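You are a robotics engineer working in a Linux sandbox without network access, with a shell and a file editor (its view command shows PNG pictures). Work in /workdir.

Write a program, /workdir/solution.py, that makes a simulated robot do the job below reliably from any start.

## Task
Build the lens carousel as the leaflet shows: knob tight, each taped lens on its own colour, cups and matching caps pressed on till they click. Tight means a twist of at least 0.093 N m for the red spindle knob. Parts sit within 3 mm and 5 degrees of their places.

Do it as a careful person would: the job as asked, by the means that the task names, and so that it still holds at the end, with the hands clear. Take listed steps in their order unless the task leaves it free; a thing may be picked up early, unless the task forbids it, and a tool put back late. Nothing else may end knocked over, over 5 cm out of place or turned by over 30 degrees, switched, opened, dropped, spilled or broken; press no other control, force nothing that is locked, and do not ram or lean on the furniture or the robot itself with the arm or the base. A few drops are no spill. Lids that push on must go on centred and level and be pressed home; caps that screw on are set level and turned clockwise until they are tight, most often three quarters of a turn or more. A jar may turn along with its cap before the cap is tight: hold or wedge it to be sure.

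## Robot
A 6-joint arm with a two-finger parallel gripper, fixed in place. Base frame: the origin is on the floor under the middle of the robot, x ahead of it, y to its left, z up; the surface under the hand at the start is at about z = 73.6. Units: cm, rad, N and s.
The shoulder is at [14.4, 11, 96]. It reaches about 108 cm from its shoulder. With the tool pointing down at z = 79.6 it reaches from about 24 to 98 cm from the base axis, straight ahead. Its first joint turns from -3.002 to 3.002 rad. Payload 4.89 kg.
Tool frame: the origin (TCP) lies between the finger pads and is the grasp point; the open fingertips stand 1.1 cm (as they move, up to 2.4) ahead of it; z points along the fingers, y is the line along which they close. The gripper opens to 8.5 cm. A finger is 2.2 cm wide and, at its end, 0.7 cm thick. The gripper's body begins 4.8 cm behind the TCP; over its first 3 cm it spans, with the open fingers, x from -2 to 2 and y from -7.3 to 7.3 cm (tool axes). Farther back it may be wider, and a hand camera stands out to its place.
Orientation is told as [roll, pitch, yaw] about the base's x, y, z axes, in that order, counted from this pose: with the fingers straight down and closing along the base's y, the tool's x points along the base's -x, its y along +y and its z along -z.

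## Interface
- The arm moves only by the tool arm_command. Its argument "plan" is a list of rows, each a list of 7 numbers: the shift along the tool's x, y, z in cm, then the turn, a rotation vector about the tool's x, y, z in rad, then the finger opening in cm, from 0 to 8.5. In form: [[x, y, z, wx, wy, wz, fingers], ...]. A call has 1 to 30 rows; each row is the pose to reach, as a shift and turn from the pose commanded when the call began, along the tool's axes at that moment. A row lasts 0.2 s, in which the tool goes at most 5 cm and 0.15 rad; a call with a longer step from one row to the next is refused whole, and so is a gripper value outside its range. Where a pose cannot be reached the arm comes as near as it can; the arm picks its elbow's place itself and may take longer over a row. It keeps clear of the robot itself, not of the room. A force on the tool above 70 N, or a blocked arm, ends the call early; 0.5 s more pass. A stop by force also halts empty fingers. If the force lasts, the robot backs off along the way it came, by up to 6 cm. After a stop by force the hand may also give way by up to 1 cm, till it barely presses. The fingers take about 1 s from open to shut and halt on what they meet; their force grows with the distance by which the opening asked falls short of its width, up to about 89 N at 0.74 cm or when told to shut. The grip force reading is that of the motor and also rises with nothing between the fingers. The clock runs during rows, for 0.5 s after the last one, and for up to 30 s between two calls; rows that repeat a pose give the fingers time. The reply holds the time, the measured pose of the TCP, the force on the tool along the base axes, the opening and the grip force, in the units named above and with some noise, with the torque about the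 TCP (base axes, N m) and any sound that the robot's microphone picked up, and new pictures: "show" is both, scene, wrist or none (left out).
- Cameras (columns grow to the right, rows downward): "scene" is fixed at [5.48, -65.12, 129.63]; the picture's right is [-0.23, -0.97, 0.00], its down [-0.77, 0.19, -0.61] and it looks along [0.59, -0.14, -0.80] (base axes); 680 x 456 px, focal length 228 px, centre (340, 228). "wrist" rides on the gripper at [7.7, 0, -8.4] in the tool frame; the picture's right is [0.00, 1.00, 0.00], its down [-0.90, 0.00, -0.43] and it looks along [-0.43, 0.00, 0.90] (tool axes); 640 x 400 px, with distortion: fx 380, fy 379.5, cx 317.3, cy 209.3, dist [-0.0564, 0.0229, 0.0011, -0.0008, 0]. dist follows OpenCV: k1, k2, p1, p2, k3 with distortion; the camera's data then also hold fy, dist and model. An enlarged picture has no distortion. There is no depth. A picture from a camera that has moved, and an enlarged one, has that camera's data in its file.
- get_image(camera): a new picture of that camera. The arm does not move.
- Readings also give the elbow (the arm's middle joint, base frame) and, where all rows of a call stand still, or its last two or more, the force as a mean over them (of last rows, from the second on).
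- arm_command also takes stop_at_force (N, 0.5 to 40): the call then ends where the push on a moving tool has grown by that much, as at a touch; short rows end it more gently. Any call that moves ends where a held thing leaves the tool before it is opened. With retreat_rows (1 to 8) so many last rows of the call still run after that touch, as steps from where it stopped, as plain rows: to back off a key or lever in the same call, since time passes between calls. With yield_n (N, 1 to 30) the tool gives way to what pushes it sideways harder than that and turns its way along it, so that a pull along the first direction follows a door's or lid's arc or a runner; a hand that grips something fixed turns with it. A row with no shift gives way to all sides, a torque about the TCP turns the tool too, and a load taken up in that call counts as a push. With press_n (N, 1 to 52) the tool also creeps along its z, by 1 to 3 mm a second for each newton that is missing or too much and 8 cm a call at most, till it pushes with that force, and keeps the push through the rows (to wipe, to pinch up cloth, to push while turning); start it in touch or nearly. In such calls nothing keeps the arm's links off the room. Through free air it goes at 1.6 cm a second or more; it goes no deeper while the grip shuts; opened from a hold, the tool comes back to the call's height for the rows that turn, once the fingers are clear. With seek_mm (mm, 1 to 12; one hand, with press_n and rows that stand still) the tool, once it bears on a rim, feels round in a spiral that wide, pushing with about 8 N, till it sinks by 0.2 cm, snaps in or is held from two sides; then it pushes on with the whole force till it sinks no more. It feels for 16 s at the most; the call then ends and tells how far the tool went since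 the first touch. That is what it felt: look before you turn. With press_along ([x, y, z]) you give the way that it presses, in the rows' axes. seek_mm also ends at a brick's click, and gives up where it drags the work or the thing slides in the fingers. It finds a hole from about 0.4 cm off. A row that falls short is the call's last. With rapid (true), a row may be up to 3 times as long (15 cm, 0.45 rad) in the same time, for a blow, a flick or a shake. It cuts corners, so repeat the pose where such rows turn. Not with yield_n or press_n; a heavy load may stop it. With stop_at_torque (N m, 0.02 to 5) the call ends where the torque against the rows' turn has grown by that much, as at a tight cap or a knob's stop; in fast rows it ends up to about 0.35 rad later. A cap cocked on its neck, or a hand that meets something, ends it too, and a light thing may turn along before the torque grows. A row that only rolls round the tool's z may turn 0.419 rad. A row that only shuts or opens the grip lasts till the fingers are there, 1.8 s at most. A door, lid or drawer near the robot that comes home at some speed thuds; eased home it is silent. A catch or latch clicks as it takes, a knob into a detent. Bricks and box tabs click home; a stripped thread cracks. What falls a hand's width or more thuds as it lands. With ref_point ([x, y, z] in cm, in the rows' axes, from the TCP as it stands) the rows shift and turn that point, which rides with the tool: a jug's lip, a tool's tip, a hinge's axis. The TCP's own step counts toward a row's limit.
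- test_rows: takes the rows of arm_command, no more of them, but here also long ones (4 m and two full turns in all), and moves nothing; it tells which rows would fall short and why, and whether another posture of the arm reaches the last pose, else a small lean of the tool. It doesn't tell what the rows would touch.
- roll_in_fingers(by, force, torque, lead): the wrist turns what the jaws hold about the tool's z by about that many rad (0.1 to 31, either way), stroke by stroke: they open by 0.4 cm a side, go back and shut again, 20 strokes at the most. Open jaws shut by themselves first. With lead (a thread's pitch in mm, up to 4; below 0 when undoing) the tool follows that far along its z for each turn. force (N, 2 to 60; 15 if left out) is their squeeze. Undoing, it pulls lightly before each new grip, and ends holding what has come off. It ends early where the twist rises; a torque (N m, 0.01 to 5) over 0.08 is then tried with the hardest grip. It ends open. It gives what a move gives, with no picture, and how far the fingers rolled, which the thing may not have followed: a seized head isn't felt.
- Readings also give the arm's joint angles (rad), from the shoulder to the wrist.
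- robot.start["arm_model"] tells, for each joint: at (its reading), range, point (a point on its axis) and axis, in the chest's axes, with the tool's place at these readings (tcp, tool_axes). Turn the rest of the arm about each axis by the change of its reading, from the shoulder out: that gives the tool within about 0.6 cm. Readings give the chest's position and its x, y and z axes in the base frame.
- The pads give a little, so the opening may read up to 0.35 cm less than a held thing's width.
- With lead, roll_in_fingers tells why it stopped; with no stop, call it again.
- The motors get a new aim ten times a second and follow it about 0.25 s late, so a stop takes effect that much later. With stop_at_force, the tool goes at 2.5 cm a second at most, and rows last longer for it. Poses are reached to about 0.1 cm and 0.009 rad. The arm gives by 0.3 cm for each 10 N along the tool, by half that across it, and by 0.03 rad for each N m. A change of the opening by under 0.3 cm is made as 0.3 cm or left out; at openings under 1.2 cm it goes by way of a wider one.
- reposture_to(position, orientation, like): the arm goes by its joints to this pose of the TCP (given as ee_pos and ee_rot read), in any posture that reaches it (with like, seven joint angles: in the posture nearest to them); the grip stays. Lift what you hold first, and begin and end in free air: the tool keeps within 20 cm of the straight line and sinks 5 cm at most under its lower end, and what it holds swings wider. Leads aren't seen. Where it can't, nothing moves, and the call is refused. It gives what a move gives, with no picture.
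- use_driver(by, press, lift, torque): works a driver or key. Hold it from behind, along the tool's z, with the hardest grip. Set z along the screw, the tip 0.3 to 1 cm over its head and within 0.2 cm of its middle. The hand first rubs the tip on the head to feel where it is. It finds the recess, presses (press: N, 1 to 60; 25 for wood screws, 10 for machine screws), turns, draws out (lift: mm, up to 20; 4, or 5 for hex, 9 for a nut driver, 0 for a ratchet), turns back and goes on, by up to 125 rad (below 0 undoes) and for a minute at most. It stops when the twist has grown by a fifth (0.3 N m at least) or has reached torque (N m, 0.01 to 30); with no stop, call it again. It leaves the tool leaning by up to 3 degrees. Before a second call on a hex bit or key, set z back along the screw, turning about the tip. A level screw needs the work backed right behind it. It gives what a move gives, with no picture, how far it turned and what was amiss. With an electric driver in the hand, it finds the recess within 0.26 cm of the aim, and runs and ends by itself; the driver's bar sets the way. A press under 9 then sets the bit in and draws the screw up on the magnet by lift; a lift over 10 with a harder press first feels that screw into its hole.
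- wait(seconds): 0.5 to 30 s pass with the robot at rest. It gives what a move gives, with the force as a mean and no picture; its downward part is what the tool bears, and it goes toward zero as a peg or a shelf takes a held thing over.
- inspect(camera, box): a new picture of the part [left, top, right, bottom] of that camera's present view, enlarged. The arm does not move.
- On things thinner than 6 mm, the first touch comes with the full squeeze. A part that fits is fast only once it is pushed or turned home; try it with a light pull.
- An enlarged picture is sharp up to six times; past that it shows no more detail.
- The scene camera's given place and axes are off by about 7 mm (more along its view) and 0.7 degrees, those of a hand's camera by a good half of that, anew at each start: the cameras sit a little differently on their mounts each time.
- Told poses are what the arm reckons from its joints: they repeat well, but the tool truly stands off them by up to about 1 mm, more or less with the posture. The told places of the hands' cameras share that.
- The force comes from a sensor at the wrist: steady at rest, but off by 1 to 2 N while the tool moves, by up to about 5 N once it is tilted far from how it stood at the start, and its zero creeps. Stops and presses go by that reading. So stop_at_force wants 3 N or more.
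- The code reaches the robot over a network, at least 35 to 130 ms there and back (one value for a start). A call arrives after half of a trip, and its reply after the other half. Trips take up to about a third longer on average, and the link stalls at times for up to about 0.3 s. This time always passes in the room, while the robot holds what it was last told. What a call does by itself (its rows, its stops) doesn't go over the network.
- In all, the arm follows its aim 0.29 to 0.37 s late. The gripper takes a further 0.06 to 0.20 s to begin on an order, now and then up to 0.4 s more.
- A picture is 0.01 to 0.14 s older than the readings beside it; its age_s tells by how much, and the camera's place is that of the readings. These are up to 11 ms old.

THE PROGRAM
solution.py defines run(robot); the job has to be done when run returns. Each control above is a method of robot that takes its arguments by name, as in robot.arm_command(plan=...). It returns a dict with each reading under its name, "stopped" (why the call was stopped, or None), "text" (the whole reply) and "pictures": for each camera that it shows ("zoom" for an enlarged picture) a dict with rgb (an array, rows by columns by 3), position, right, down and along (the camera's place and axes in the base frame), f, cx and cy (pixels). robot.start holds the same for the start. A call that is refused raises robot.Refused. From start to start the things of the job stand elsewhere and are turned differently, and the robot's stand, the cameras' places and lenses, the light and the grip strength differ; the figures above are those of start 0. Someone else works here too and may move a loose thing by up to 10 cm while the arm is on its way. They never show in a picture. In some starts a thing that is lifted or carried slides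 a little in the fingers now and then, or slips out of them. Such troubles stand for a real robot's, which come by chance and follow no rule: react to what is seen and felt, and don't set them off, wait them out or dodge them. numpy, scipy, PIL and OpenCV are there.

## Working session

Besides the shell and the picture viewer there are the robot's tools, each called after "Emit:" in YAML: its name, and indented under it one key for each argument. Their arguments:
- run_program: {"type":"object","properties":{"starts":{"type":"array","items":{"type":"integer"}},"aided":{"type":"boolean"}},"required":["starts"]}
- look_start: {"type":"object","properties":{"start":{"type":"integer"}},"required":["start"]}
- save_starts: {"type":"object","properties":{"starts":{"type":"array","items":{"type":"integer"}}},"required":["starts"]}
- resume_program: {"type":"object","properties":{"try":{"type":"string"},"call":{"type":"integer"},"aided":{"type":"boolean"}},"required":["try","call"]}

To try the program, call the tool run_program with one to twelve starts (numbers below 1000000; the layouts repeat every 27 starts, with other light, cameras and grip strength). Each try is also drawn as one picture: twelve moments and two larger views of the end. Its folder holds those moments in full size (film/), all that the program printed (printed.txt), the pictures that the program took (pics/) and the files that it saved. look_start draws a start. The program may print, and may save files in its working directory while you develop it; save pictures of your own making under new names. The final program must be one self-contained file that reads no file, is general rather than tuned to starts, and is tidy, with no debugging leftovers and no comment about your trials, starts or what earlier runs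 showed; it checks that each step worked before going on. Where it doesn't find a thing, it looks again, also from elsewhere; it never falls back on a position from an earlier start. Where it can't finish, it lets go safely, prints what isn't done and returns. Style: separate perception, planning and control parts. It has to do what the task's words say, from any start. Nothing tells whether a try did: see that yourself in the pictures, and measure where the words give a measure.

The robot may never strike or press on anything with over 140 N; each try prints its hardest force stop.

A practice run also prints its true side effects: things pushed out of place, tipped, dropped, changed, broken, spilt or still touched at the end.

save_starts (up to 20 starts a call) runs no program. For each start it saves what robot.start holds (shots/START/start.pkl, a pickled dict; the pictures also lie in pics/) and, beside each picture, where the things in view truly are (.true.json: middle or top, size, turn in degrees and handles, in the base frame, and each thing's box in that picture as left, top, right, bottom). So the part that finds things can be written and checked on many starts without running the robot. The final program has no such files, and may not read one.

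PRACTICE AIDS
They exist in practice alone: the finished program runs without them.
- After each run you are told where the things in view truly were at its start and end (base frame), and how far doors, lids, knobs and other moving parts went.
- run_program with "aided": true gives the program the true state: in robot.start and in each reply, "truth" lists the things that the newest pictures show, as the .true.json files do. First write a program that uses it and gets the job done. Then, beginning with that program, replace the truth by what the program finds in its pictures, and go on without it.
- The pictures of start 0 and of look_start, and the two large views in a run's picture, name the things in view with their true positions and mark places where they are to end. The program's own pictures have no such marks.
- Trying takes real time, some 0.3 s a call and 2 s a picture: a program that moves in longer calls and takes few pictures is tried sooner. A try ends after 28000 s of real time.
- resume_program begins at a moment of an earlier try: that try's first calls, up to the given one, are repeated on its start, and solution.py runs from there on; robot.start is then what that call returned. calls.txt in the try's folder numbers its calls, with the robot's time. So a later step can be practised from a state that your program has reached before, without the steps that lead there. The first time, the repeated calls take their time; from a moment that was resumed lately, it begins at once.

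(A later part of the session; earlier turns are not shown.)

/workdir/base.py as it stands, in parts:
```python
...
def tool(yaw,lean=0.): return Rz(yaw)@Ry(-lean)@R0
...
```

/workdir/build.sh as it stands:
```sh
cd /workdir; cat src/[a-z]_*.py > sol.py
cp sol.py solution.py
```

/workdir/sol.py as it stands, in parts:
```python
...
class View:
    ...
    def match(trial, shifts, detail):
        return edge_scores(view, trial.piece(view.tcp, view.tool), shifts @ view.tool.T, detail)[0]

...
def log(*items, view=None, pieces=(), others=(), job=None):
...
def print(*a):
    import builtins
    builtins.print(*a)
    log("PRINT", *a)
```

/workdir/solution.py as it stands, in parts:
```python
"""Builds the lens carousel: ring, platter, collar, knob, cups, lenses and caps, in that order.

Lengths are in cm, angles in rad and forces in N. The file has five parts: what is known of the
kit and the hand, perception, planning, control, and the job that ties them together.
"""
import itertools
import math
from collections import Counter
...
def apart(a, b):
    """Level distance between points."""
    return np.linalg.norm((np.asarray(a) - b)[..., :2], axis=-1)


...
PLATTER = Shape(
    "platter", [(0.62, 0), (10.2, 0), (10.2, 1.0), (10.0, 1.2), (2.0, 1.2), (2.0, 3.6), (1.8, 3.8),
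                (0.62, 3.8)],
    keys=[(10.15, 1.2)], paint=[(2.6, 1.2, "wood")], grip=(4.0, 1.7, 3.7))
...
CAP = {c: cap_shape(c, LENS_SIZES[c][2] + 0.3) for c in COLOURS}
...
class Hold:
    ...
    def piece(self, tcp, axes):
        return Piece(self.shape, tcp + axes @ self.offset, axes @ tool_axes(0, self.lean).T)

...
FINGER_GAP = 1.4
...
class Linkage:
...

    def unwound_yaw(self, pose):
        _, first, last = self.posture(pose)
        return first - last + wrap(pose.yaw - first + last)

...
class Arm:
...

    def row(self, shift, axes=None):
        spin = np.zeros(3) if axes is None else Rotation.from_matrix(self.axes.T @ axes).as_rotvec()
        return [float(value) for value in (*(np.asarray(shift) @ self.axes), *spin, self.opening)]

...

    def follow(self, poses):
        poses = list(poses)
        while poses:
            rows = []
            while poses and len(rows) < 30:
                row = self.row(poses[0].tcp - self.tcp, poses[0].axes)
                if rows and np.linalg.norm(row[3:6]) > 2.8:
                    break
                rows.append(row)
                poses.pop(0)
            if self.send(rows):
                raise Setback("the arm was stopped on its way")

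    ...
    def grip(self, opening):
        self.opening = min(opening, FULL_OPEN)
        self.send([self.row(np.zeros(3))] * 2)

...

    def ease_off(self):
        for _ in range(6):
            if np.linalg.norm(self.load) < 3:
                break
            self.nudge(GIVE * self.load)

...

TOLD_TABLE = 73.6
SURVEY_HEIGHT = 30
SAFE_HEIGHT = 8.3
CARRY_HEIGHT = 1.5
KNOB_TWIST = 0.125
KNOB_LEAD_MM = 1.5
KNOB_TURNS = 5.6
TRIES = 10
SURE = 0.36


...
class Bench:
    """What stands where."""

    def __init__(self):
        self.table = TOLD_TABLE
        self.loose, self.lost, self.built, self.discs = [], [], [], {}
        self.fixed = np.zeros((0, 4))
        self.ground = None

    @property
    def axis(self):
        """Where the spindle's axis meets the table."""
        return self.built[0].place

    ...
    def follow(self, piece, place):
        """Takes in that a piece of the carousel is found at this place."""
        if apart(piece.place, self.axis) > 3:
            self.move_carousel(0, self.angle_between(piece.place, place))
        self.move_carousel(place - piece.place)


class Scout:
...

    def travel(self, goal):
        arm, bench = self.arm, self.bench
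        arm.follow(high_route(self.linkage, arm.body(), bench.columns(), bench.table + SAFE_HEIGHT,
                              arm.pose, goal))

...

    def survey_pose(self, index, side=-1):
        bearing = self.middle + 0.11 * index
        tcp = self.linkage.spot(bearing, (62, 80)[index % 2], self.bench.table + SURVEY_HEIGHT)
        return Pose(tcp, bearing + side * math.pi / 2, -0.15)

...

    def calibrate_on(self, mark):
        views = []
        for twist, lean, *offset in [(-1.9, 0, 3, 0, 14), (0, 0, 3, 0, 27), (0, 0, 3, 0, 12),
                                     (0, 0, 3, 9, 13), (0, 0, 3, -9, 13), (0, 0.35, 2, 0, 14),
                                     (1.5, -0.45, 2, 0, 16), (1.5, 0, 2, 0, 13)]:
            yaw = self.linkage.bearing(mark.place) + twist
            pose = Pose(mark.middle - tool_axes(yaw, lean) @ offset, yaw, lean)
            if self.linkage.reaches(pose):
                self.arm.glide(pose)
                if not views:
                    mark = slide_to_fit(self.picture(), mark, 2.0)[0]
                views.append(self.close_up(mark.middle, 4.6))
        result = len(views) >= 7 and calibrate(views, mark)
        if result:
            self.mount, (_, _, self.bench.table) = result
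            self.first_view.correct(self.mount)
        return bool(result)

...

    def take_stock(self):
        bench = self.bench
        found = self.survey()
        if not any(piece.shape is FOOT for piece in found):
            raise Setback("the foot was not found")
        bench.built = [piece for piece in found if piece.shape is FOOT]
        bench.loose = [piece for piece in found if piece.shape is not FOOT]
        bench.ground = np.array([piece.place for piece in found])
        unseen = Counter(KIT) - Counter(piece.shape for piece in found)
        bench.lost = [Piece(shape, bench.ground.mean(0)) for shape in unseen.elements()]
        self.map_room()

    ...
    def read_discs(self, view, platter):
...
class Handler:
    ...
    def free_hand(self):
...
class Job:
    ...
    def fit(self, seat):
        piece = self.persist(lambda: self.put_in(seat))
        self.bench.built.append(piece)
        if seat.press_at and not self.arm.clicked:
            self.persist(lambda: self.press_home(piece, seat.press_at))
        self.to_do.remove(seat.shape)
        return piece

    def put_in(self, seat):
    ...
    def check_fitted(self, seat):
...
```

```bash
                 for lean in LEANS)''')
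r('''        spots = grid(*(np.arange(ground[:, k].min(), ground[:, k].max(), 2.5) for k in (0, 1)), [self.table])''','''        spots = lattice(ground, 0, 2.5, self.table)''')
r('''    corners = np.vstack([ground, start, goal])
    cells = grid(*(np.arange(corners[:, k].min() - 3, corners[:, k].max() + 3, 1.5) for k in (0, 1)),
                 [ground[0, 2]])''','''    cells = lattice(np.vstack([ground, start, goal]), 3, 1.5, ground[0, 2])''')
r('''def outside(points, ground):''','''def lattice(points, margin, step, level):
    """Evenly spaced places on a level, all over the box round the points."""
    low, high = points.min(0) - margin, points.max(0) + margin
    return grid(np.arange(low[0], high[0], step), np.arange(low[1], high[1], step), [level])


def outside(points, ground):''')
r('''        distance = apart(spots, self.linkage.shoulder)
        merit = np.minimum(room, 6) - 0.15 * np.maximum(abs(distance - 66) - 5, 0) - 0.03 * apart(spots, near)''','''        strain = np.maximum(abs(apart(spots, self.linkage.shoulder) - 66) - 5, 0)
        merit = np.minimum(room, 6) - 0.15 * strain - 0.03 * apart(spots, near)''')
r('''        level += max(0, *(lift_needed(linkage.points(pose, body), columns, floor) for pose in across))
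    corners = [start] + [raised(pose) for pose in (start, goal) if level > pose.tcp[2] + 0.1] + [goal]''','''        lifts = [lift_needed(linkage.points(pose, body), columns, floor) for pose in across]
        level += max(0, *lifts)
    corners = [start, *(raised(pose) for pose in (start, goal) if level > pose.tcp[2] + 0.1), goal]''')
r('''    toll = 1 + (ramp(beside - radius, 4.0, 0.5) ** 2 * (3 - above)).max(1) + outside(cells, ground) ** 2 / 4''','''    clutter = (ramp(beside - radius, 4.0, 0.5) ** 2 * (3 - above)).max(1)
    toll = 1 + clutter + outside(cells, ground) ** 2 / 4''')
r('''no higher than they need be: a part that slips out has not far to fall."""''','''no higher than need be: a part that slips out has not far to fall."""''')
r('''    lifts = maximum_filter1d([lift_needed(linkage.points(pose, body), columns, floor) for pose in poses], 5)''','''    lifts = [lift_needed(linkage.points(pose, body), columns, floor) for pose in poses]
    lifts = maximum_filter1d(lifts, 5)''')
r('''        route += linkage.line(here, there, 2.0) + [there] * int(abs(there.tcp[2] - here.tcp[2]) > 1.5)''','''        route += linkage.line(here, there, 2.0)
        if abs(there.tcp[2] - here.tcp[2]) > 1.5:
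            route.append(there)''')
r('''                reply = self.robot.test_rows(plan=[self.row(p.tcp - self.tcp, p.axes) for p in poses])''','''                rows = [self.row(pose.tcp - self.tcp, pose.axes) for pose in poses]
                reply = self.robot.test_rows(plan=rows)''')
r('''        return self.send([self.row(-depth * UP) for depth in depths + [distance] * 2], stop_at_force=limit)''','''        rows = [self.row(-depth * UP) for depth in depths + [distance] * 2]
        return self.send(rows, stop_at_force=limit)''')
r('''Brings the held part over a place; the joints stick a little, so it eases them to and fro.''','''Brings the held part over a place, swaying a little so that the joints don't stick.''')
r('''            self.send([self.row(shift + size * sway) for size in (0.13, -0.1, 0.07, -0.04, 0, 0, 0)])''','''            self.send([self.row(shift + size * sway) for size in SWAYS])''')
r('''GIVE = np.array([0.012, 0.012, 0.032])
''','''GIVE = np.array([0.012, 0.012, 0.032])  # cm for each N
SWAYS = 0.13, -0.1, 0.07, -0.04, 0, 0, 0
''')
r('''        fast = self.send([self.row(rise * UP) for rise in np.linspace(0, distance, 5)[1:]], stop_at_force=10)''','''        rows = [self.row(rise * UP) for rise in np.linspace(0, distance, 5)[1:]]
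        fast = self.send(rows, stop_at_force=10)''')
r('''        self.note(self.robot.roll_in_fingers(by=angle, force=15, torque=0.08, lead=math.copysign(lead, angle)))''','''        lead = math.copysign(lead, angle)
        self.note(self.robot.roll_in_fingers(by=angle, force=15, torque=0.08, lead=lead))''')
r('''                return depth * at_height(piece.middle - platter.place, 0) / apart(piece.middle, platter.place)''','''                outward = at_height(piece.middle - platter.place, 0)
                return depth * outward / np.linalg.norm(outward)''')
r('''        self.travel(viewpoint(self.linkage, self.arm.body(), bench.columns(), bench.table + SAFE_HEIGHT,
                              piece.crown, pose.yaw, pose.lean))''','''        self.travel(viewpoint(self.linkage, self.arm.body(), bench.columns(),
                              bench.table + SAFE_HEIGHT, piece.crown, pose.yaw, pose.lean))''')
r('''                    bearings = [self.linkage.bearing(piece.place) for piece in candidates if piece.score > 0.5]
                    bearings.append(self.middle)
                    if not min(bearings) - margin < self.linkage.bearing(pose.tcp) < max(bearings) + margin:''','''                    seen = [self.middle] + [self.linkage.bearing(piece.place)
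                                            for piece in candidates if piece.score > 0.5]
                    if not min(seen) - margin < self.linkage.bearing(pose.tcp) < max(seen) + margin:''')
r('''        view = self.close_up(arm.held.middle, max(before.shape.width, before.shape.height) / 2 + 1.5)''','''        size = max(before.shape.width, before.shape.height)
        view = self.close_up(arm.held.middle, size / 2 + 1.5)''')
r('''np.linalg.norm(hold.offset - before.offset) > 0.3 or''','''math.dist(hold.offset, before.offset) > 0.3 or''')
r('''        bearing, distance = self.linkage.bearing(point), apart(point, self.linkage.shoulder)
        tcp = self.linkage.spot(bearing, np.clip(distance, 42, 84), self.bench.table + SURVEY_HEIGHT)''','''        bearing = self.linkage.bearing(point)
        distance = np.clip(apart(point, self.linkage.shoulder), 42, 84)
        tcp = self.linkage.spot(bearing, distance, self.bench.table + SURVEY_HEIGHT)''')
r('''        for point in [lost.middle, *sorted(bench.ground, key=lambda place: apart(place, lost.middle))]:''','''        for point in [lost.middle, *bench.ground[np.argsort(apart(bench.ground, lost.middle))]]:''')
r('''        views = []
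        for twist in (2.0, 0, -2.0):
            self.go_and_look(piece, Pose(piece.middle, self.linkage.bearing(piece.middle) + twist, 0.15))
            views.append(self.close_up(piece.middle, max(piece.shape.radius, piece.shape.height / 2) + 2.2))''','''        bearing, views = self.linkage.bearing(piece.middle), []
        reach = max(piece.shape.radius, piece.shape.height / 2) + 2.2
        for twist in (2.0, 0, -2.0):
            self.go_and_look(piece, Pose(piece.middle, bearing + twist, 0.15))
            views.append(self.close_up(piece.middle, reach))''')
r('''            if self.linkage.posture(Pose(guess.middle, self.linkage.bearing(guess.middle), 0.7))[0] < 0:
''','''            stretched = Pose(guess.middle, self.linkage.bearing(guess.middle), 0.7)
            if self.linkage.posture(stretched)[0] < 0:
''')
r('''        discs = score > 0.15 and name_discs([self.close_up(place, 3.6) for place in places], places, tall)
        if discs and bench.discs:
            bench.move_carousel(0, bench.angle_between(bench.discs["blue"].place, discs["blue"].place))''','''        discs = name_discs([self.close_up(place, 3.6) for place in places], places, tall)
        if discs and bench.discs:
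            angle = bench.angle_between(bench.discs["blue"].place, discs["blue"].place)
            bench.move_carousel(0, angle)''')
r('''        places, score = find_discs(view, platter)
''','''        places, score = find_discs(view, platter)
        if score < 0.15:
            return False
''')
r('''Measures a piece of the carousel, with the hand turned as stance() says, or else crosswise.''','''Measures a piece of the carousel with the hand turned as stance() says, or crosswise.''')
r('''            crosswise = Pose(pose.tcp, pose.yaw + math.copysign(1.5, self.linkage.posture(pose)[2]), 0)''','''            twist = math.copysign(1.5, self.linkage.posture(pose)[2])
            crosswise = Pose(pose.tcp, pose.yaw + twist, 0)''')
r('''            goal = plan()
''','''            goal, columns = plan(), bench.columns()
''')
r('''arm.hold.shape.radius, bench.columns(), bench.ground, arm.tcp, goal.tcp)
            route = low_route(self.linkage, arm.body(), bench.columns(), bench''','''arm.hold.shape.radius, columns, bench.ground, arm.tcp, goal.tcp)
            route = low_route(self.linkage, arm.body(), columns, bench''')
r('''        self.carry(lambda: need(planner.rest(arm.hold, spots), "lay the part down").shifted(CARRY_HEIGHT * UP))''','''        above = CARRY_HEIGHT * UP
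        self.carry(lambda: need(planner.rest(arm.hold, spots), "lay the part down").shifted(above))''')
r('''                self.scout.travel(self.linkage.within_reach(arm.pose.shifted(at_height(spot - arm.held.middle, 0))))
        arm.feel_down(self.linkage.points(arm.pose, hand_points(arm.width))[:, 2].min() - bench.table - 0.3)''','''                above = arm.pose.shifted(at_height(spot - arm.held.middle, 0))
                self.scout.travel(self.linkage.within_reach(above))
        lowest = self.linkage.points(arm.pose, hand_points(arm.width))[:, 2].min()
        arm.feel_down(lowest - bench.table - 0.3)''')
r('''        rise = max(p.top[2] for p in bench.built if apart(p.place, seat.place) < 1) + 1.2 - seat.place[2]''','''        top = max(piece.top[2] for piece in bench.built if apart(piece.place, seat.place) < 1)
        rise = top + 1.2 - seat.place[2]''')
r('''The nearest part for a seat. One that an earlier try has left there is fetched back first.''','''The nearest part for a seat; one that sits there badly is fetched back first.''')
r('''            if not arm.feel_down(0.75) or arm.press(lambda: arm.held.place[2] < max(near, start - 0.8), 12):''','''            caught = arm.feel_down(0.75)
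            if not caught or arm.press(lambda: arm.held.place[2] < max(near, start - 0.8), 12):''')
for f,s in FILES.items(): open(f,'w').write(s)
EOF
python3 tmp/p.py && sh build.sh && python3 final.py;  awk 'length>100 {print FNR": "$0}' solution.py; sed -n '/^# The job/,$p' solution.py | sed -n '330,760p'
```

```text
2173 lines; over 100: 1 over 110: 0 max 101
[]
2062:             if piece.shape is not PLATTER and apart(piece.place, bench.axis) < PLATTER.radius + room:
                if base.shape is FOOT or self.read_discs(view, base):
                    return
        raise Setback("the carousel was not found")

    def read_discs(self, view, platter):
        bench = self.bench
        places, score = find_discs(view, platter)
        if score < 0.15:
            return False
        if bench.discs:
            bench.move_carousel(0, min((bench.angle_between(bench.discs["blue"].place, place)
                                        for place in places), key=abs))
        tall = [piece for piece in bench.built if piece.top[2] > places[0, 2] + 1]
        discs = name_discs([self.close_up(place, 3.6) for place in places], places, tall)
        if discs and bench.discs:
            angle = bench.angle_between(bench.discs["blue"].place, discs["blue"].place)
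            bench.move_carousel(0, angle)
        elif discs:
            bench.discs = discs
            bench.built += discs.values()
        return bool(discs)

    def sight(self, piece, stance):
        """Measures a piece of the carousel with the hand turned as stance() says, or crosswise."""
        def seen_from(pose):
            self.go_and_look(piece, pose)
            place = self.fix(self.look_closely(piece), piece, 1.0)
            if place is not None:
                self.bench.follow(piece, place)
            return place is not None

        if not seen_from(stance()):
            self.find_carousel()
            pose = stance()
            twist = math.copysign(1.5, self.linkage.posture(pose)[2])
            crosswise = Pose(pose.tcp, pose.yaw + twist, 0)
            if not (seen_from(pose) or seen_from(crosswise)):
                raise Setback(f"the {piece.shape.name} was not seen in its place")


def need(plan, purpose):
    if plan is None:
        raise Setback(f"there is no way to {purpose}")
    return plan


class Handler:
    """Takes parts up, carries them and lays them down."""

    def __init__(self, arm, bench, scout):
        self.arm, self.bench, self.scout, self.linkage = arm, bench, scout, arm.linkage
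        self.shunned, self.stuck_with = [], None

    def planner(self, without=None):
        return Planner(self.linkage, self.bench.table, self.bench.columns(without), self.shunned)

    def stance(self, hold, place, rise):
        return need(self.planner().stance(hold, place, rise)[1], f"set the {hold.shape.name} in")

    def pick(self, piece, plan):
        """Looks closely at a part, takes it as plan() says and lifts it."""
        arm, scout, shape = self.arm, self.scout, piece.shape
        hold, pose = need(plan(), f"take the {shape.name}")
        for _ in range(2):
            scout.go_and_look(piece, pose)
            thought = piece.place
            scout.refresh(scout.picture(self.bench.built))
            hold, pose = need(plan(), f"take the {shape.name}")
            if piece.place is thought:
                break
        self.reach_for(piece, pose)
        offset = (piece.place - arm.tcp) @ arm.axes
        arm.grip(shape.width - SQUEEZE)
        if abs(arm.width - shape.width + 0.1) > 0.35:
            self.bench.lose(piece)
            raise Setback(f"the fingers missed the {shape.name}")
        if (shift := self.bench.way_out(piece)) is not None:
            arm.glide(arm.pose.shifted(shift + 0.1 * UP), 0.4)
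        if not arm.lift(CARRY_HEIGHT):
            raise Setback(f"the {shape.name} is held fast")
        arm.hold = replace(hold, offset=offset * [1, 0, 1])
        self.bench.loose.remove(piece)
        arm.nudge(np.zeros(3))
        scout.check_hold()

    def reach_for(self, piece, pose):
        """Lowers the open fingers round a part, looking on the way whether it is still there."""
        arm, scout = self.arm, self.scout
        relative = pose.shifted(-piece.place)
        scout.confirm(piece)
        arm.opening = piece.shape.width + FINGER_GAP
        hover = piece.crown[2] + 1.2 - self.linkage.points(pose, arm.body())[:, 2].min()
        scout.travel(relative.shifted(piece.place + max(hover, 7) * UP))
        blocked = arm.feel_down(arm.tcp[2] - pose.tcp[2] - hover, slow=0)
        if not blocked:
            scout.confirm(piece)
            arm.glide(relative.shifted(piece.place + hover * UP))
            blocked = arm.feel_down(arm.tcp[2] - pose.tcp[2], slow=0.45)
        if blocked and arm.tcp[2] > pose.tcp[2] + 0.25:
            self.bench.lose(piece)
            raise Setback(f"the fingers met something on the way to the {piece.shape.name}")

    def carry(self, plan):
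        """Takes the held part to the pose that plan() gives, planning anew whenever it slides."""
        arm, bench = self.arm, self.bench
        for _ in range(6):
            goal, columns = plan(), bench.columns()
            track = bare_track(arm.hold.shape.radius, columns, bench.ground, arm.tcp, goal.tcp)
            route = low_route(self.linkage, arm.body(), columns, bench.table + CARRY_HEIGHT,
                              arm.pose, goal, track)
            for leg in np.array_split(route, math.ceil(len(route) / 24)):
                arm.follow(leg)
                if self.scout.check_hold():
                    break
            else:
                return
        raise Setback(f"the {arm.hold.shape.name} keeps sliding in the fingers")

    def let_go(self):
        arm = self.arm
        arm.hold = None
        arm.grip(max(arm.opening, arm.width + FINGER_GAP * (arm.opening < arm.width - 0.3)))
        arm.glide(self.linkage.within_reach(arm.pose.shifted(4 * UP)), 1.5)

    def set_down(self):
        """Lays the held part on a free place of the table."""
        arm, bench, planner = self.arm, self.bench, self.planner()
        if arm.hold.shape is not PLATTER:
            planner.columns = np.vstack([planner.columns, [*bench.axis + UP, PLATTER.radius + 1]])
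        spots = planner.free_spots(arm.hold.shape, arm.tcp, bench.ground)
        above = CARRY_HEIGHT * UP
        self.carry(lambda: need(planner.rest(arm.hold, spots), "lay the part down").shifted(above))
        arm.feel_down(CARRY_HEIGHT + 0.7, slow=1.4)
        piece = arm.held
        if piece.stands_on(bench.table):
            bench.loose.append(Piece(piece.shape, at_height(piece.place, bench.table)))
        else:
            bench.lose(piece)
        self.let_go()

    def leave(self):
        """Lowers a part that sits in the fingers in an unknown way till it rests, and lets go."""
        arm, bench = self.arm, self.bench
        if neighbours(arm.held, bench.loose + bench.built, 0):
            for spot in self.planner().free_spots(arm.hold.shape, arm.tcp, bench.ground)[:1]:
                above = arm.pose.shifted(at_height(spot - arm.held.middle, 0))
                self.scout.travel(self.linkage.within_reach(above))
        lowest = self.linkage.points(arm.pose, hand_points(arm.width))[:, 2].min()
        arm.feel_down(lowest - bench.table - 0.3)
        bench.lose(arm.held)
        self.let_go()

    def shift_aside(self, piece):
        way = Planner.grasp if piece.stands_on(self.bench.table) else Planner.rescue
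        self.pick(piece, lambda: way(self.planner(piece), piece))
        self.set_down()

    def free_hand(self):
        arm = self.arm
        if arm.dropped:
            self.bench.lose(arm.dropped)
            arm.dropped = None
        if not arm.hold:
            self.let_go()
        elif self.stuck_with is arm.hold.shape:
            self.leave()
        else:
            self.stuck_with = arm.hold.shape
            self.scout.check_hold()
            self.set_down()
        self.stuck_with = None

    def tidy(self):
        """Finds what is lost and stands up what has fallen."""
        for _ in range(12):
            if self.bench.lost:
                if self.bench.discs and neighbours(self.bench.lost[0], self.bench.built, 2):
                    self.scout.find_carousel()
                self.scout.find_lost()
            elif self.bench.fallen():
                self.shift_aside(max(self.bench.fallen(), key=lambda piece: piece.middle[2]))
            else:
                return
        raise Setback("a fallen part would not stand")

    def withdraw(self):
        bearing = self.linkage.bearing(self.arm.tcp)
        pose = Pose(self.linkage.spot(bearing, 60, self.bench.table + SURVEY_HEIGHT), bearing, 0)
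        self.scout.travel(self.linkage.within_reach(pose))


class Job:
    """Takes the leaflet's steps, checks each, and tries again where one goes wrong."""

    def __init__(self, robot):
        self.arm, self.bench = Arm(robot), Bench()
        self.scout = Scout(robot, self.arm, self.bench)
        self.handler = Handler(self.arm, self.bench, self.scout)
        self.to_do = [shape for shape in KIT if shape is not FOOT]
        self.setbacks = Setback, robot.Refused, ValueError  # the last: a fit had nothing to go by

    def build(self):
        bench = self.bench
        self.arm.find_swing(self.scout.middle, bench.table + SURVEY_HEIGHT)
        self.persist(self.scout.calibrate)
        self.persist(self.scout.take_stock)
        ring = self.fit(Seat(RING, bench.built[0], 1.6, 7.4))
        platter = self.fit(Seat(PLATTER, ring, 1.2, 5.8))
        self.persist(self.scout.find_carousel)
        collar = self.fit(Seat(COLLAR, platter, 3.8, 4.6))
        self.fit(Seat(KNOB, collar, 0.8, 1.8))
        self.persist(self.scout.find_carousel)
        cups = {c: self.fit(Seat(CUP, bench.discs[c], 0.0, 0.82, press_at=1.0)) for c in COLOURS}
        lenses = {c: self.fit(Seat(LENS[c], cups[c], 1.0, 2.1)) for c in COLOURS}
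        for c in COLOURS:
            self.fit(Seat(CAP[c], lenses[c], LENS[c].height - 0.8, LENS[c].height, press_at=1.15))

    def persist(self, step):
        """Tries a step till it works, putting things to rights after each setback."""
        self.handler.shunned = []
        for attempt in range(TRIES):
            try:
                if attempt:
                    self.handler.free_hand()
                self.handler.tidy()
                return step()
            except self.setbacks as setback:
                if attempt == TRIES - 1:
                    raise
                print(f"Trying again: {setback}.")
                self.handler.shunned.append(self.arm.pose.yaw)

    def fit(self, seat):
        piece = self.persist(lambda: self.put_in(seat))
        self.bench.built.append(piece)
        if seat.press_at and not self.arm.clicked:
            self.persist(lambda: self.press_home(piece, seat.press_at))
        self.to_do.remove(seat.shape)
        return piece

    def put_in(self, seat):
        arm, bench, handler = self.arm, self.bench, self.handler
        if seat.shape is PLATTER:
            self.make_room()
        top = max(piece.top[2] for piece in bench.built if apart(piece.place, seat.place) < 1)
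        rise = top + 1.2 - seat.place[2]
        piece = self.part_for(seat)
        most_lean = self.most_lean(seat, rise)

        def plan():
            return handler.planner(piece).grasp(piece, seat.place, rise, most_lean)

        if plan() is None:
            handler.shift_aside(piece)
            handler.tidy()
            piece = bench.loose[-1]
        hold, _ = need(plan(), f"bring the {seat.shape.name} to its place")
        self.scout.sight(seat.support, lambda: handler.stance(hold, seat.place, rise))
        handler.pick(piece, plan)
        handler.carry(lambda: handler.stance(arm.hold, seat.place, rise).shifted(rise * UP))
        arm.glide(arm.hold.pose(seat.place + rise * UP, arm.pose.yaw), 1.0)
        self.scout.check_seat(seat)
        arm.centre(seat.place)
        if seat.shape is KNOB:
            self.screw_on(seat)
        else:
            self.lower_in(seat)
        handler.let_go()
        return self.check_fitted(seat)

    def part_for(self, seat):
        """The nearest part for a seat; one that sits there badly is fetched back first."""
        bench = self.bench
        if sum(piece.shape is seat.shape for piece in bench.loose) < self.to_do.count(seat.shape):
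            bench.lose(Piece(seat.shape, seat.place))
            self.handler.tidy()
        return min((piece for piece in bench.loose if piece.shape is seat.shape),
                   key=lambda piece: apart(piece.place, bench.axis))

    def most_lean(self, seat, rise):
        """Low parts are held upright enough for a sure grip, as far as the seat allows."""
        if seat.shape is KNOB:
            return 0.0
        if seat.shape.height > 3:
            return 0.62
        return max(self.handler.planner().least_lean(seat.shape, seat.place, rise) + 0.1, 0.26)

    def make_room(self):
        """Moves away the parts that the platter would cover or hem in."""
        bench, scout = self.bench, self.scout
        scout.refresh(next(scout.overviews(bench.axis)))
        for piece in list(bench.loose):
            room = 3.6 if piece.shape in CAP.values() else piece.shape.radius + 0.8
            if piece.shape is not PLATTER and apart(piece.place, bench.axis) < PLATTER.radius + room:
                self.handler.shift_aside(piece)

    def lower_in(self, seat):
        """Lowers the part into its seat, feeling round where it catches."""
        arm, home = self.arm, seat.place[2]
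        start = seat.support.place[2] + seat.mouth + 0.3
        near = home + (0.4 if seat.press_at else 0.25)
        arm.clicked = False
        for offset in [np.zeros(3), *(0.08 * heading(all_round(4) + arm.pose.yaw))]:
            if arm.feel_down(arm.held.place[2] - start, slow=0.3):
                break
            arm.centre(seat.place + offset)
            caught = arm.feel_down(0.75)
            if not caught or arm.press(lambda: arm.held.place[2] < max(near, start - 0.8), 12):
                if arm.held.place[2] > near:
                    arm.feel_down(arm.held.place[2] - home + 0.5, slow=1.0)
                arm.press(lambda: arm.held.place[2] < near, 12)
            entered = arm.clicked or home - 0.4 < arm.held.place[2] < near
            arm.ease_off()
            if entered:
                return
            arm.glide(arm.pose.shifted((start - arm.held.place[2]) * UP), 0.5)
            self.scout.check_hold()
            arm.glide(arm.hold.pose(at_height(seat.place, start), arm.pose.yaw), 0.5)
        raise Setback(f"the {seat.shape.name} did not go in")

    def press_home(self, piece, height):
        """Presses on the part's middle with the shut fingertips till it clicks."""
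        arm, handler = self.arm, self.handler

        def stance():
            return need(handler.planner().poke(piece.shape, piece.place + height * UP),
                        f"press the {piece.shape.name}")

        self.scout.sight(piece, stance)
        pose = stance()
        arm.grip(0)
        self.scout.travel(pose.shifted(2.4 * UP))
        arm.nudge(np.zeros(3))
        arm.rest_force = arm.force
        arm.feel_down(2.8, slow=1.0)
        if arm.tcp[2] < pose.tcp[2] + 0.7:
            arm.press(lambda: arm.clicked, 62)
        arm.ease_off()
        arm.glide(pose.shifted(3.5 * UP), 1.0)
        if not arm.clicked:
            raise Setback(f"the {piece.shape.name} did not click")

    def screw_on(self, seat):
        """Sets the knob on the thread, runs it down and tests that it is tight."""
        arm, hold = self.arm, self.arm.hold
        if abs(hold.lean) > 0.05 or abs(hold.offset[0]) > 0.2:
            raise Setback("the knob sits askew in the fingers")
        arm.feel_down(arm.held.place[2] - seat.support.place[2] - seat.mouth - 0.3, slow=0.3)
        arm.centre(seat.place)
        if not arm.feel_down(0.9, slow=0.9, limit=4):
            raise Setback("the knob did not meet the spindle")
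        arm.hold, turns = None, 0.0
        for _ in range(10):
            angle, stuck = arm.roll(20, KNOB_LEAD_MM)
            turns += angle / (2 * math.pi)
            if arm.width < KNOB.width - 0.5 or turns > 2 * KNOB_TURNS:
                break
            if stuck and self.knob_holds(seat, max(KNOB_TURNS - turns, 0) * KNOB_LEAD_MM / 10):
                if turns > KNOB_TURNS - 1.2:
                    return
                arm.roll(-min(2 * math.pi * turns + 3, 31), KNOB_LEAD_MM)
                break
        raise Setback("the knob did not run down its thread")

    def knob_holds(self, seat, height):
        """Takes the knob anew at that height above its seat; tells whether it stands the twist."""
        arm = self.arm
        arm.grip(KNOB.width + FINGER_GAP)
        arm.glide(planned_hold(KNOB, 0).pose(at_height(arm.tcp, seat.place[2] + height),
                                             self.arm.linkage.bearing(seat.place)))
        arm.grip(KNOB.width - SQUEEZE)
        holds = abs(arm.width - KNOB.width) < 0.4 and arm.twist_test(KNOB_TWIST)
        arm.grip(KNOB.width + FINGER_GAP)
        return holds

    def check_fitted(self, seat):
        piece = Piece(seat.shape, seat.place)
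        self.bench.built.append(piece)
        try:
            self.scout.sight(piece, lambda: self.arm.pose)
        finally:
            self.bench.built.remove(piece)
        return piece

    def stand_down(self):
        """Empties the hand safely and takes it clear."""
        for _ in range(3):
            try:
                self.handler.free_hand()
                self.handler.withdraw()
                return
            except self.setbacks as setback:
                print(f"The hand is not clear yet: {setback}.")


def run(robot):
    job = Job(robot)
    try:
        job.build()
        print("The carousel is built.")
    except job.setbacks as setback:
        print(f"Stopped, as {setback}. Not done: {', '.join(shape.name for shape in job.to_do)}.")
    finally:
        job.stand_down()
```

```bash
cd /workdir && cat > tmp/k.py <<'EOF'
import re,glob,numpy as np,collections
D=collections.defaultdict(list); E=collections.defaultdict(list)
for f in sorted(glob.glob('runs/02[5-9]_*/log.txt')+glob.glob('runs/03*/log.txt')):
    cur=None
    for l in open(f):
        if l.startswith('== fit'): cur=re.match(r'== fit (.*?) \d',l)[1].split()[-1]
        v=[float(x) for x in re.findall(r'-?\d+\.?\d*',l)]
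        if l.startswith('pressed'):
            D[cur].append((v[2]+0.032*v[6],v[3],v[6],'True' in l))
        if l.startswith('down'): E[cur].append((v[2]+0.032*v[5],np.hypot(v[0],v[1]),'True' in l))
for k,a in D.items():
    a=np.array(a); print(k,len(a),'contact',np.percentile(a[:,0],[0,5,50,95,100]).round(2),'load',np.percentile(a[:,2],[0,50,95,100]).round(),'unclicked',(a[:,3]==0).sum(),'lean',np.abs(a[:,1]).max())
for k,a in E.items():
    a=np.array(a); print('down',k,len(a),np.percentile(a[:,0],[0,5,50,95,100]).round(2),np.percentile(a[:,1],[50,100]).round(2),int(a[:,2].sum()))
EOF
python3 tmp/k.py
```

```text
cup 159 contact [-0.09 -0.01  0.41  1.24  1.44] load [-0. 17. 45. 48.] unclicked 0 lean 0.16
cap 145 contact [-0.08 -0.03  0.37  1.11  1.2 ] load [-0. 16. 42. 45.] unclicked 0 lean 0.24
down ring 47 [-0.04 -0.02  0.03  0.09  0.12] [0.03 0.07] 0
down platter 49 [-0.05 -0.03  0.04  0.25  4.57] [0.04 0.31] 0
down collar 46 [-0.19 -0.13 -0.01  0.08  0.24] [0.04 0.14] 0
down cup 164 [0.04 0.18 0.35 0.4  0.42] [0.03 0.09] 5
down lens 156 [-0.01  0.02  0.08  0.13  0.19] [0.04 0.11] 0
down cap 147 [-0.    0.14  0.35  0.41  0.43] [0.03 0.11] 2
```

```bash
cd /workdir && cat > tmp/p.py <<'EOF'
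import glob
FILES={f:open(f).read() for f in sorted(glob.glob('/workdir/src/[a-y]_*.py'))}
def r(a,b):
    hits=[f for f,s in FILES.items() if a in s]
    assert len(hits)==1 and FILES[hits[0]].count(a)==1,(a,hits)
    FILES[hits[0]]=FILES[hits[0]].replace(a,b)
r('''        self.shunned, self.stuck_with = [], None''','''        self.shunned, self.fumbled = [], False''')
r('''    def free_hand(self):
''','''    def free_hand(self):
        """Empties the hand; a part that could not be laid down by sight is lowered by feel."""
''')
r('''self.stuck_with is arm.hold.shape:''','''self.fumbled:''')
r('''self.stuck_with = arm.hold.shape''','''self.fumbled = True''')
r('''self.stuck_with = None''','''self.fumbled = False''')
r('''        arm.grip(max(arm.opening, arm.width + FINGER_GAP * (arm.opening < arm.width - 0.3)))''','''        squeezing = arm.opening < arm.width - 0.3
        arm.grip(arm.width + FINGER_GAP if squeezing else max(arm.opening, arm.width))''')
r('''            room = 3.6 if piece.shape in CAP.values() else piece.shape.radius + 0.8
            if piece.shape is not PLATTER and apart(piece.place, bench.axis) < PLATTER.radius + room:''','''            room = apart(piece.place, bench.axis) - PLATTER.radius
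            needed = 3.6 if piece.shape in CAP.values() else piece.shape.radius + 0.8
            if piece.shape is not PLATTER and room < needed:''')
r('''    def fit(self, seat):
''','''    def fit(self, seat):
        """One step of the leaflet; gives the fitted piece."""
''')
r('''    def put_in(self, seat):
''','''    def put_in(self, seat):
        """Fetches the part for a seat, sets it in and looks that it is there."""
''')
r('''    def check_fitted(self, seat):
''','''    def check_fitted(self, seat):
        """The piece in its seat, once it has been seen there."""
''')
r('''    def read_discs(self, view, platter):
''','''    def read_discs(self, view, platter):
        """Takes in where the platter's coloured discs are; tells whether they could be read."""
''')
r('''    def take_stock(self):
''','''    def take_stock(self):
        """Finds the parts and the obstacles; a part that isn't seen is put down as lost."""
''')
r('''    def calibrate_on(self, mark):
''','''    def calibrate_on(self, mark):
        """Looks at one part from all round; tells whether that gave the mount and the height."""
''')
r('''    def survey_pose(self, index, side=-1):
''','''    def survey_pose(self, index, side=-1):
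        """One of the poses, near and far by turns, that sweep the camera over the table."""
''')
r('''    def travel(self, goal):
''','''    def travel(self, goal):
        """Takes the hand to a pose, passing over everything."""
''')
r('''    """What stands where."""''','''    """What stands where.

    loose, lost and built: the pieces; fixed: columns round everything else; ground: places that
    are known to be on the table.
    """''')
r('''    def follow(self, poses):
''','''    def follow(self, poses):
        """Goes through poses, one row each, in as few calls as may be."""
''')
r('''    def ease_off(self):
''','''    def ease_off(self):
        """Gives way till the hand barely presses."""
''')
r('''    def row(self, shift, axes=None):
''','''    def row(self, shift, axes=None):
        """The row for a shift along the base's axes and, if given, new axes of the tool."""
''')
r('''    def unwound_yaw(self, pose):
''','''    def unwound_yaw(self, pose):
        """The pose's yaw, counted the way round that the last joint goes."""
''')
r('''KNOB_TWIST = 0.125
''','''KNOB_TWIST = 0.125  # N m, with a margin over what counts as tight
''')
r('''KNOB_TURNS = 5.6
''','''KNOB_TURNS = 5.6  # the thread is at least this long
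''')
r('''SURE = 0.36
''','''SURE = 0.36  # the score from which a sighting is trusted
''')
r('''TOLD_TABLE = 73.6
''','''TOLD_TABLE = 73.6  # only a first guess; the height is measured
''')
r('''"""Builds the lens carousel: ring, platter, collar, knob, cups, lenses and caps, in that order.

Lengths''','''"""Builds the lens carousel: ring, platter, collar, knob, cups, lenses and caps, in that order.

The wrist camera finds the parts by laying their outlines on the edges in its pictures. Each part
is looked at just before it is taken, while it is carried and once it is in its seat; seats are
entered by feel, snap fits are pressed till they click, and the knob's twist is measured.

Lengths''')
for f,s in FILES.items(): open(f,'w').write(s)
EOF
python3 tmp/p.py && sh build.sh && python3 final.py && grep -n -i -E "start|trial|debug|truth|open\(|pickle" solution.py | grep -v "start\.\|start,\|(start\|start)" | head -20; cp solution.py final_v3.py
```

```text
2196 lines; over 100: 0 over 110: 0 max 100
[]
474:        def misses(trial):
476:                    for (view, piece), (points, edges, normals) in zip(scene(trial), matches)]
478:            return np.concatenate([np.sign(gaps) * np.sqrt(np.log1p(gaps ** 2)), trial / spread])
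732:    def match(trial, shifts, detail):
733:        return edge_scores(view, trial.piece(view.tcp, view.tool), shifts @ view.tool.T, detail)[0]
946:        model = start["arm_model"]
1251:    first, last = tree.query([start[:2], goal[:2]])[1]
1271:    corners = [start] + [pose.shifted(lift * UP) for pose, lift in zip(poses, lifts)] + [goal]
1375:                trial = (free + blocked) / 2
1377:                         for angle in np.linspace(bearing, bearing + side * trial, 8)]
1380:                free, blocked = (free, trial) if "fall short" in reply["text"] else (trial, blocked)
1422:        start = self.pose
1540:        self.first_view = self.view_of(robot.start["pictures"]["wrist"])
1541:        scene = robot.start["pictures"]["scene"]
2090:        start = seat.support.place[2] + seat.mouth + 0.3
2098:            if not caught or arm.press(lambda: arm.held.place[2] < max(near, start - 0.8), 12):
```

Emit:
run_program:
  starts: [45,55,56,59]

```text
start 45: the program ran to its end; ended at 1532 s after 844 calls; force stops 0; side effects: none; picture: runs/032_start45/film.png
truly, at the start (base frame, cm): iron carousel foot middle [44.4, -59.9, 78.8], turned -146.0 degrees; nylon glide ring middle [63.2, -27.7, 75.2], turned 32.0 degrees; pegged wooden platter middle [70.7, -47.0, 76.5], turned -160.0 degrees; brass collar middle [49.6, -46.5, 75.0], turned -100.0 degrees; blue-taped lens middle [9.9, -60.5, 77.5], turned -168.0 degrees; green-taped lens middle [27.7, -88.9, 77.9], turned 78.0 degrees; yellow-taped lens middle [39.2, -78.9, 77.0], turned 17.0 degrees; white-taped lens middle [50.3, -72.0, 78.3], turned -85.0 degrees; red spindle knob middle [56.8, -65.1, 75.6], turned -138.0 degrees; grey lens cup middle [50.5, -36.4, 75.7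], turned 71.0 degrees; blue-dotted cap middle [16.6, -82.8, 75.2], turned 73.0 degrees; grey lens cup middle [39.3, -48.4, 75.7], turned -51.0 degrees; green-dotted cap middle [12.3, -74.4, 75.2], turned -75.0 degrees; grey lens cup middle [21.4, -53.4, 75.7], turned 29.0 degrees; yellow-dotted cap middle [0.7, -67.5, 75.2], turned -96.0 degrees; grey lens cup middle [23.7, -70.9, 75.7], turned -143.0 degrees
truly, at the end (base frame, cm): pegged wooden platter middle [44.4, -59.9, 79.3], turned 176.0 degrees; brass collar middle [44.4, -59.9, 81.6], turned -79.0 degrees; blue-taped lens middle [49.3, -55.5, 82.5], turned 152.0 degrees; green-taped lens middle [40.1, -54.8, 82.9], turned 94.0 degrees; yellow-taped lens middle [39.3, -64.3, 82.0], turned -8.0 degrees; white-taped lens middle [48.7, -64.9, 83.3], turned -95.0 degrees; red spindle knob middle [44.4, -59.9, 83.1], turned -171.0 degrees; grey lens cup middle [40.0, -54.9, 79.7], turned 50.0 degrees; blue-dotted cap middle [49.3, -55.5, 85.3], turned 106.0 degrees; grey lens cup middle [49.3, -55.6, 79.7], turned -87.0 degrees; green-dotted cap middle [40.1, -54.8, 86.1], turned -49.0 degrees; grey lens cup middle [39.4, -64.2, 79.7], turned 18.0 degrees; yellow-dotted cap middle [39.3, -64.2, 84.2], turned -64.0 degrees; grey lens cup middle [48.7, -64.9, 79.7], turned -126.0 degrees; white-dotted cap middle [48.7, -64.9, 86.8], turned 46.0 degrees
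Trying again: the yellow-taped lens is not where it was.
The carousel is built.

start 55: the program ran to its end; ended at 1473 s after 799 calls; force stops 0; side effects: none; picture: runs/032_start55/film.png
truly, at the start (base frame, cm): iron carousel foot middle [73.7, -35.9, 77.4], turned -124.0 degrees; nylon glide ring middle [78.7, -9.9, 73.8], turned 68.0 degrees; pegged wooden platter middle [94.9, -21.5, 75.1], turned -163.0 degrees; brass collar middle [68.8, -1.3, 73.6], turned -139.0 degrees; blue-taped lens middle [64.5, -48.6, 76.1], turned -59.0 degrees; green-taped lens middle [34.5, -65.3, 76.5], turned -139.0 degrees; yellow-taped lens middle [86.3, -41.2, 75.6], turned -17.0 degrees; white-taped lens middle [73.4, -52.0, 76.9], turned -120.0 degrees; red spindle knob middle [77.6, 3.5, 74.2], turned 105.0 degrees; grey lens cup middle [65.3, -9.3, 74.3], turned 52.0 degrees; blue-dotted cap middle [60.4, -71.4, 73.8], turned -43.0 degrees; grey lens cup middle [54.8, -29.6, 74.3], turned 157.0 degrees; green-dotted cap middle [34.8, -52.4, 73.8], turned -5.0 degrees; grey lens cup middle [62.4, -21.3, 74.3], turned -125.0 degrees; yellow-dotted cap middle [53.1, -48.4, 73.8], turned 34.0 degrees; grey lens cup middle [46.6, -64.7, 74.3], turned -75.0 degrees
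truly, at the end (base frame, cm): pegged wooden platter middle [73.6, -35.9, 77.9], turned 173.0 degrees; blue-taped lens middle [78.9, -31.8, 81.1], turned 48.0 degrees; green-taped lens middle [69.6, -30.7, 81.5], turned -98.0 degrees; yellow-taped lens middle [68.5, -39.9, 80.6], turned 20.0 degrees; white-taped lens middle [77.8, -41.1, 81.9], turned -120.0 degrees; red spindle knob middle [73.6, -35.9, 81.7], turned 63.0 degrees; grey lens cup middle [69.6, -30.7, 78.3], turned 34.0 degrees; blue-dotted cap middle [78.9, -31.8, 83.8], turned -14.0 degrees; grey lens cup middle [68.4, -39.9, 78.3], turned -163.0 degrees; green-dotted cap middle [69.6, -30.7, 84.6], turned 30.0 degrees; grey lens cup middle [77.7, -41.1, 78.3], turned -137.0 degrees; yellow-dotted cap middle [68.5, -39.9, 82.7], turned 73.0 degrees; grey lens cup middle [78.9, -31.8, 78.3], turned -14.0 degrees; white-dotted cap middle [77.8, -41.1, 85.3], turned 44.0 degrees
Trying again: the glide ring is not where it was.
The carousel is built.

start 56: the program ran to its end; ended at 1390 s after 788 calls; force stops 0; side effects: none; picture: runs/032_start56/film.png
truly, at the start (base frame, cm): iron carousel foot middle [55.1, -36.9, 77.4], turned -122.0 degrees; nylon glide ring middle [58.2, -2.1, 73.8], turned 62.0 degrees; pegged wooden platter middle [79.2, -23.2, 75.1], turned 114.0 degrees; brass collar middle [53.8, -9.2, 73.6], turned 55.0 degrees; blue-taped lens middle [42.3, -58.0, 76.1], turned 153.0 degrees; green-taped lens middle [30.1, -76.0, 76.5], turned 176.0 degrees; yellow-taped lens middle [71.7, -42.7, 75.6], turned -15.0 degrees; white-taped lens middle [63.6, -52.4, 76.9], turned 83.0 degrees; red spindle knob middle [60.5, -17.0, 74.2], turned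 14.0 degrees; grey lens cup middle [52.1, -15.5, 74.3], turned -123.0 degrees; blue-dotted cap middle [32.6, -64.9, 73.8], turned 119.0 degrees; grey lens cup middle [42.9, -45.1, 74.3], turned -82.0 degrees; green-dotted cap middle [21.1, -59.6, 73.8], turned 130.0 degrees; grey lens cup middle [42.6, -28.2, 74.3], turned 161.0 degrees; yellow-dotted cap middle [49.9, -68.6, 73.8], turned 45.0 degrees; grey lens cup middle [34.2, -52.8, 74.3], turned 95.0 degrees
truly, at the end (base frame, cm): pegged wooden platter middle [55.1, -36.9, 77.9], turned 84.0 degrees; blue-taped lens middle [59.4, -42.0, 81.1], turned 170.0 degrees; green-taped lens middle [60.3, -32.6, 81.5], turned -109.0 degrees; yellow-taped lens middle [50.9, -31.7, 80.6], turned -29.0 degrees; white-taped lens middle [50.0, -41.1, 81.9], turned 44.0 degrees; red spindle knob middle [55.1, -36.9, 81.7], turned -3.0 degrees; grey lens cup middle [60.2, -32.7, 78.3], turned -84.0 degrees; blue-dotted cap middle [59.4, -42.0, 83.8], turned 148.0 degrees; grey lens cup middle [50.0, -41.1, 78.3], turned -64.0 degrees; green-dotted cap middle [60.3, -32.6, 84.6], turned 174.0 degrees; grey lens cup middle [50.9, -31.8, 78.3], turned 158.0 degrees; yellow-dotted cap middle [50.9, -31.7, 82.7], turned 56.0 degrees; grey lens cup middle [59.3, -42.0, 78.3], turned 117.0 degrees; white-dotted cap middle [50.0, -41.1, 85.3], turned -66.0 degrees
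The carousel is built.

start 59: the program ran to its end; ended at 1395 s after 796 calls; force stops 0; side effects: none; picture: runs/032_start59/film.png
truly, at the start (base frame, cm): iron carousel foot middle [61.2, -42.4, 78.8], turned -97.0 degrees; nylon glide ring middle [61.9, -13.9, 75.2], turned -174.0 degrees; pegged wooden platter middle [78.4, -22.0, 76.5], turned 52.0 degrees; brass collar middle [50.5, -33.0, 75.0], turned 13.0 degrees; blue-taped lens middle [45.9, -53.5, 77.5], turned -138.0 degrees; green-taped lens middle [11.5, -54.0, 77.9], turned 124.0 degrees; yellow-taped lens middle [19.2, -62.9, 76.9], turned 87.0 degrees; white-taped lens middle [26.0, -50.6, 78.2], turned -43.0 degrees; red spindle knob middle [50.4, -14.8, 75.6], turned 21.0 degrees; grey lens cup middle [55.1, -20.8, 75.6], turned 109.0 degrees; blue-dotted cap middle [32.3, -63.7, 75.1], turned -106.0 degrees; grey lens cup middle [68.6, -6.0, 75.6], turned -122.0 degrees; green-dotted cap middle [40.6, -28.1, 75.1], turned 121.0 degrees; grey lens cup middle [32.4, -33.0, 75.6], turned -168.0 degrees; yellow-dotted cap middle [20.8, -43.3, 75.1], turned -140.0 degrees; grey lens cup middle [35.3, -43.7, 75.6], turned -122.0 degrees
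truly, at the end (base frame, cm): pegged wooden platter middle [61.1, -42.6, 79.3], turned 24.0 degrees; brass collar middle [61.1, -42.6, 81.6], turned 13.0 degrees; blue-taped lens middle [58.7, -48.7, 82.5], turned 178.0 degrees; green-taped lens middle [67.3, -45.1, 82.9], turned 148.0 degrees; yellow-taped lens middle [63.6, -36.4, 81.9], turned -166.0 degrees; white-taped lens middle [55.0, -40.1, 83.2], turned -5.0 degrees; red spindle knob middle [61.1, -42.6, 83.1], turned 2.0 degrees; grey lens cup middle [55.0, -40.1, 79.6], turned 98.0 degrees; blue-dotted cap middle [58.6, -48.7, 85.2], turned -83.0 degrees; grey lens cup middle [58.7, -48.7, 79.6], turned -179.0 degrees; green-dotted cap middle [67.3, -45.1, 86.0], turned 133.0 degrees; grey lens cup middle [67.2, -45.0, 79.6], turned -145.0 degrees; yellow-dotted cap middle [63.6, -36.4, 84.1], turned -93.0 degrees; grey lens cup middle [63.5, -36.4, 79.6], turned -119.0 degrees; white-dotted cap middle [55.0, -40.1, 86.7], turned -18.0 degrees
Trying again: the green-taped lens is not where it was.
The carousel is built.
```

```bash
cd /workdir && cmp solution.py final_v3.py && echo same && ls runs | tail -5
```

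```text
same
031_start9
032_start45
032_start55
032_start56
032_start59
```

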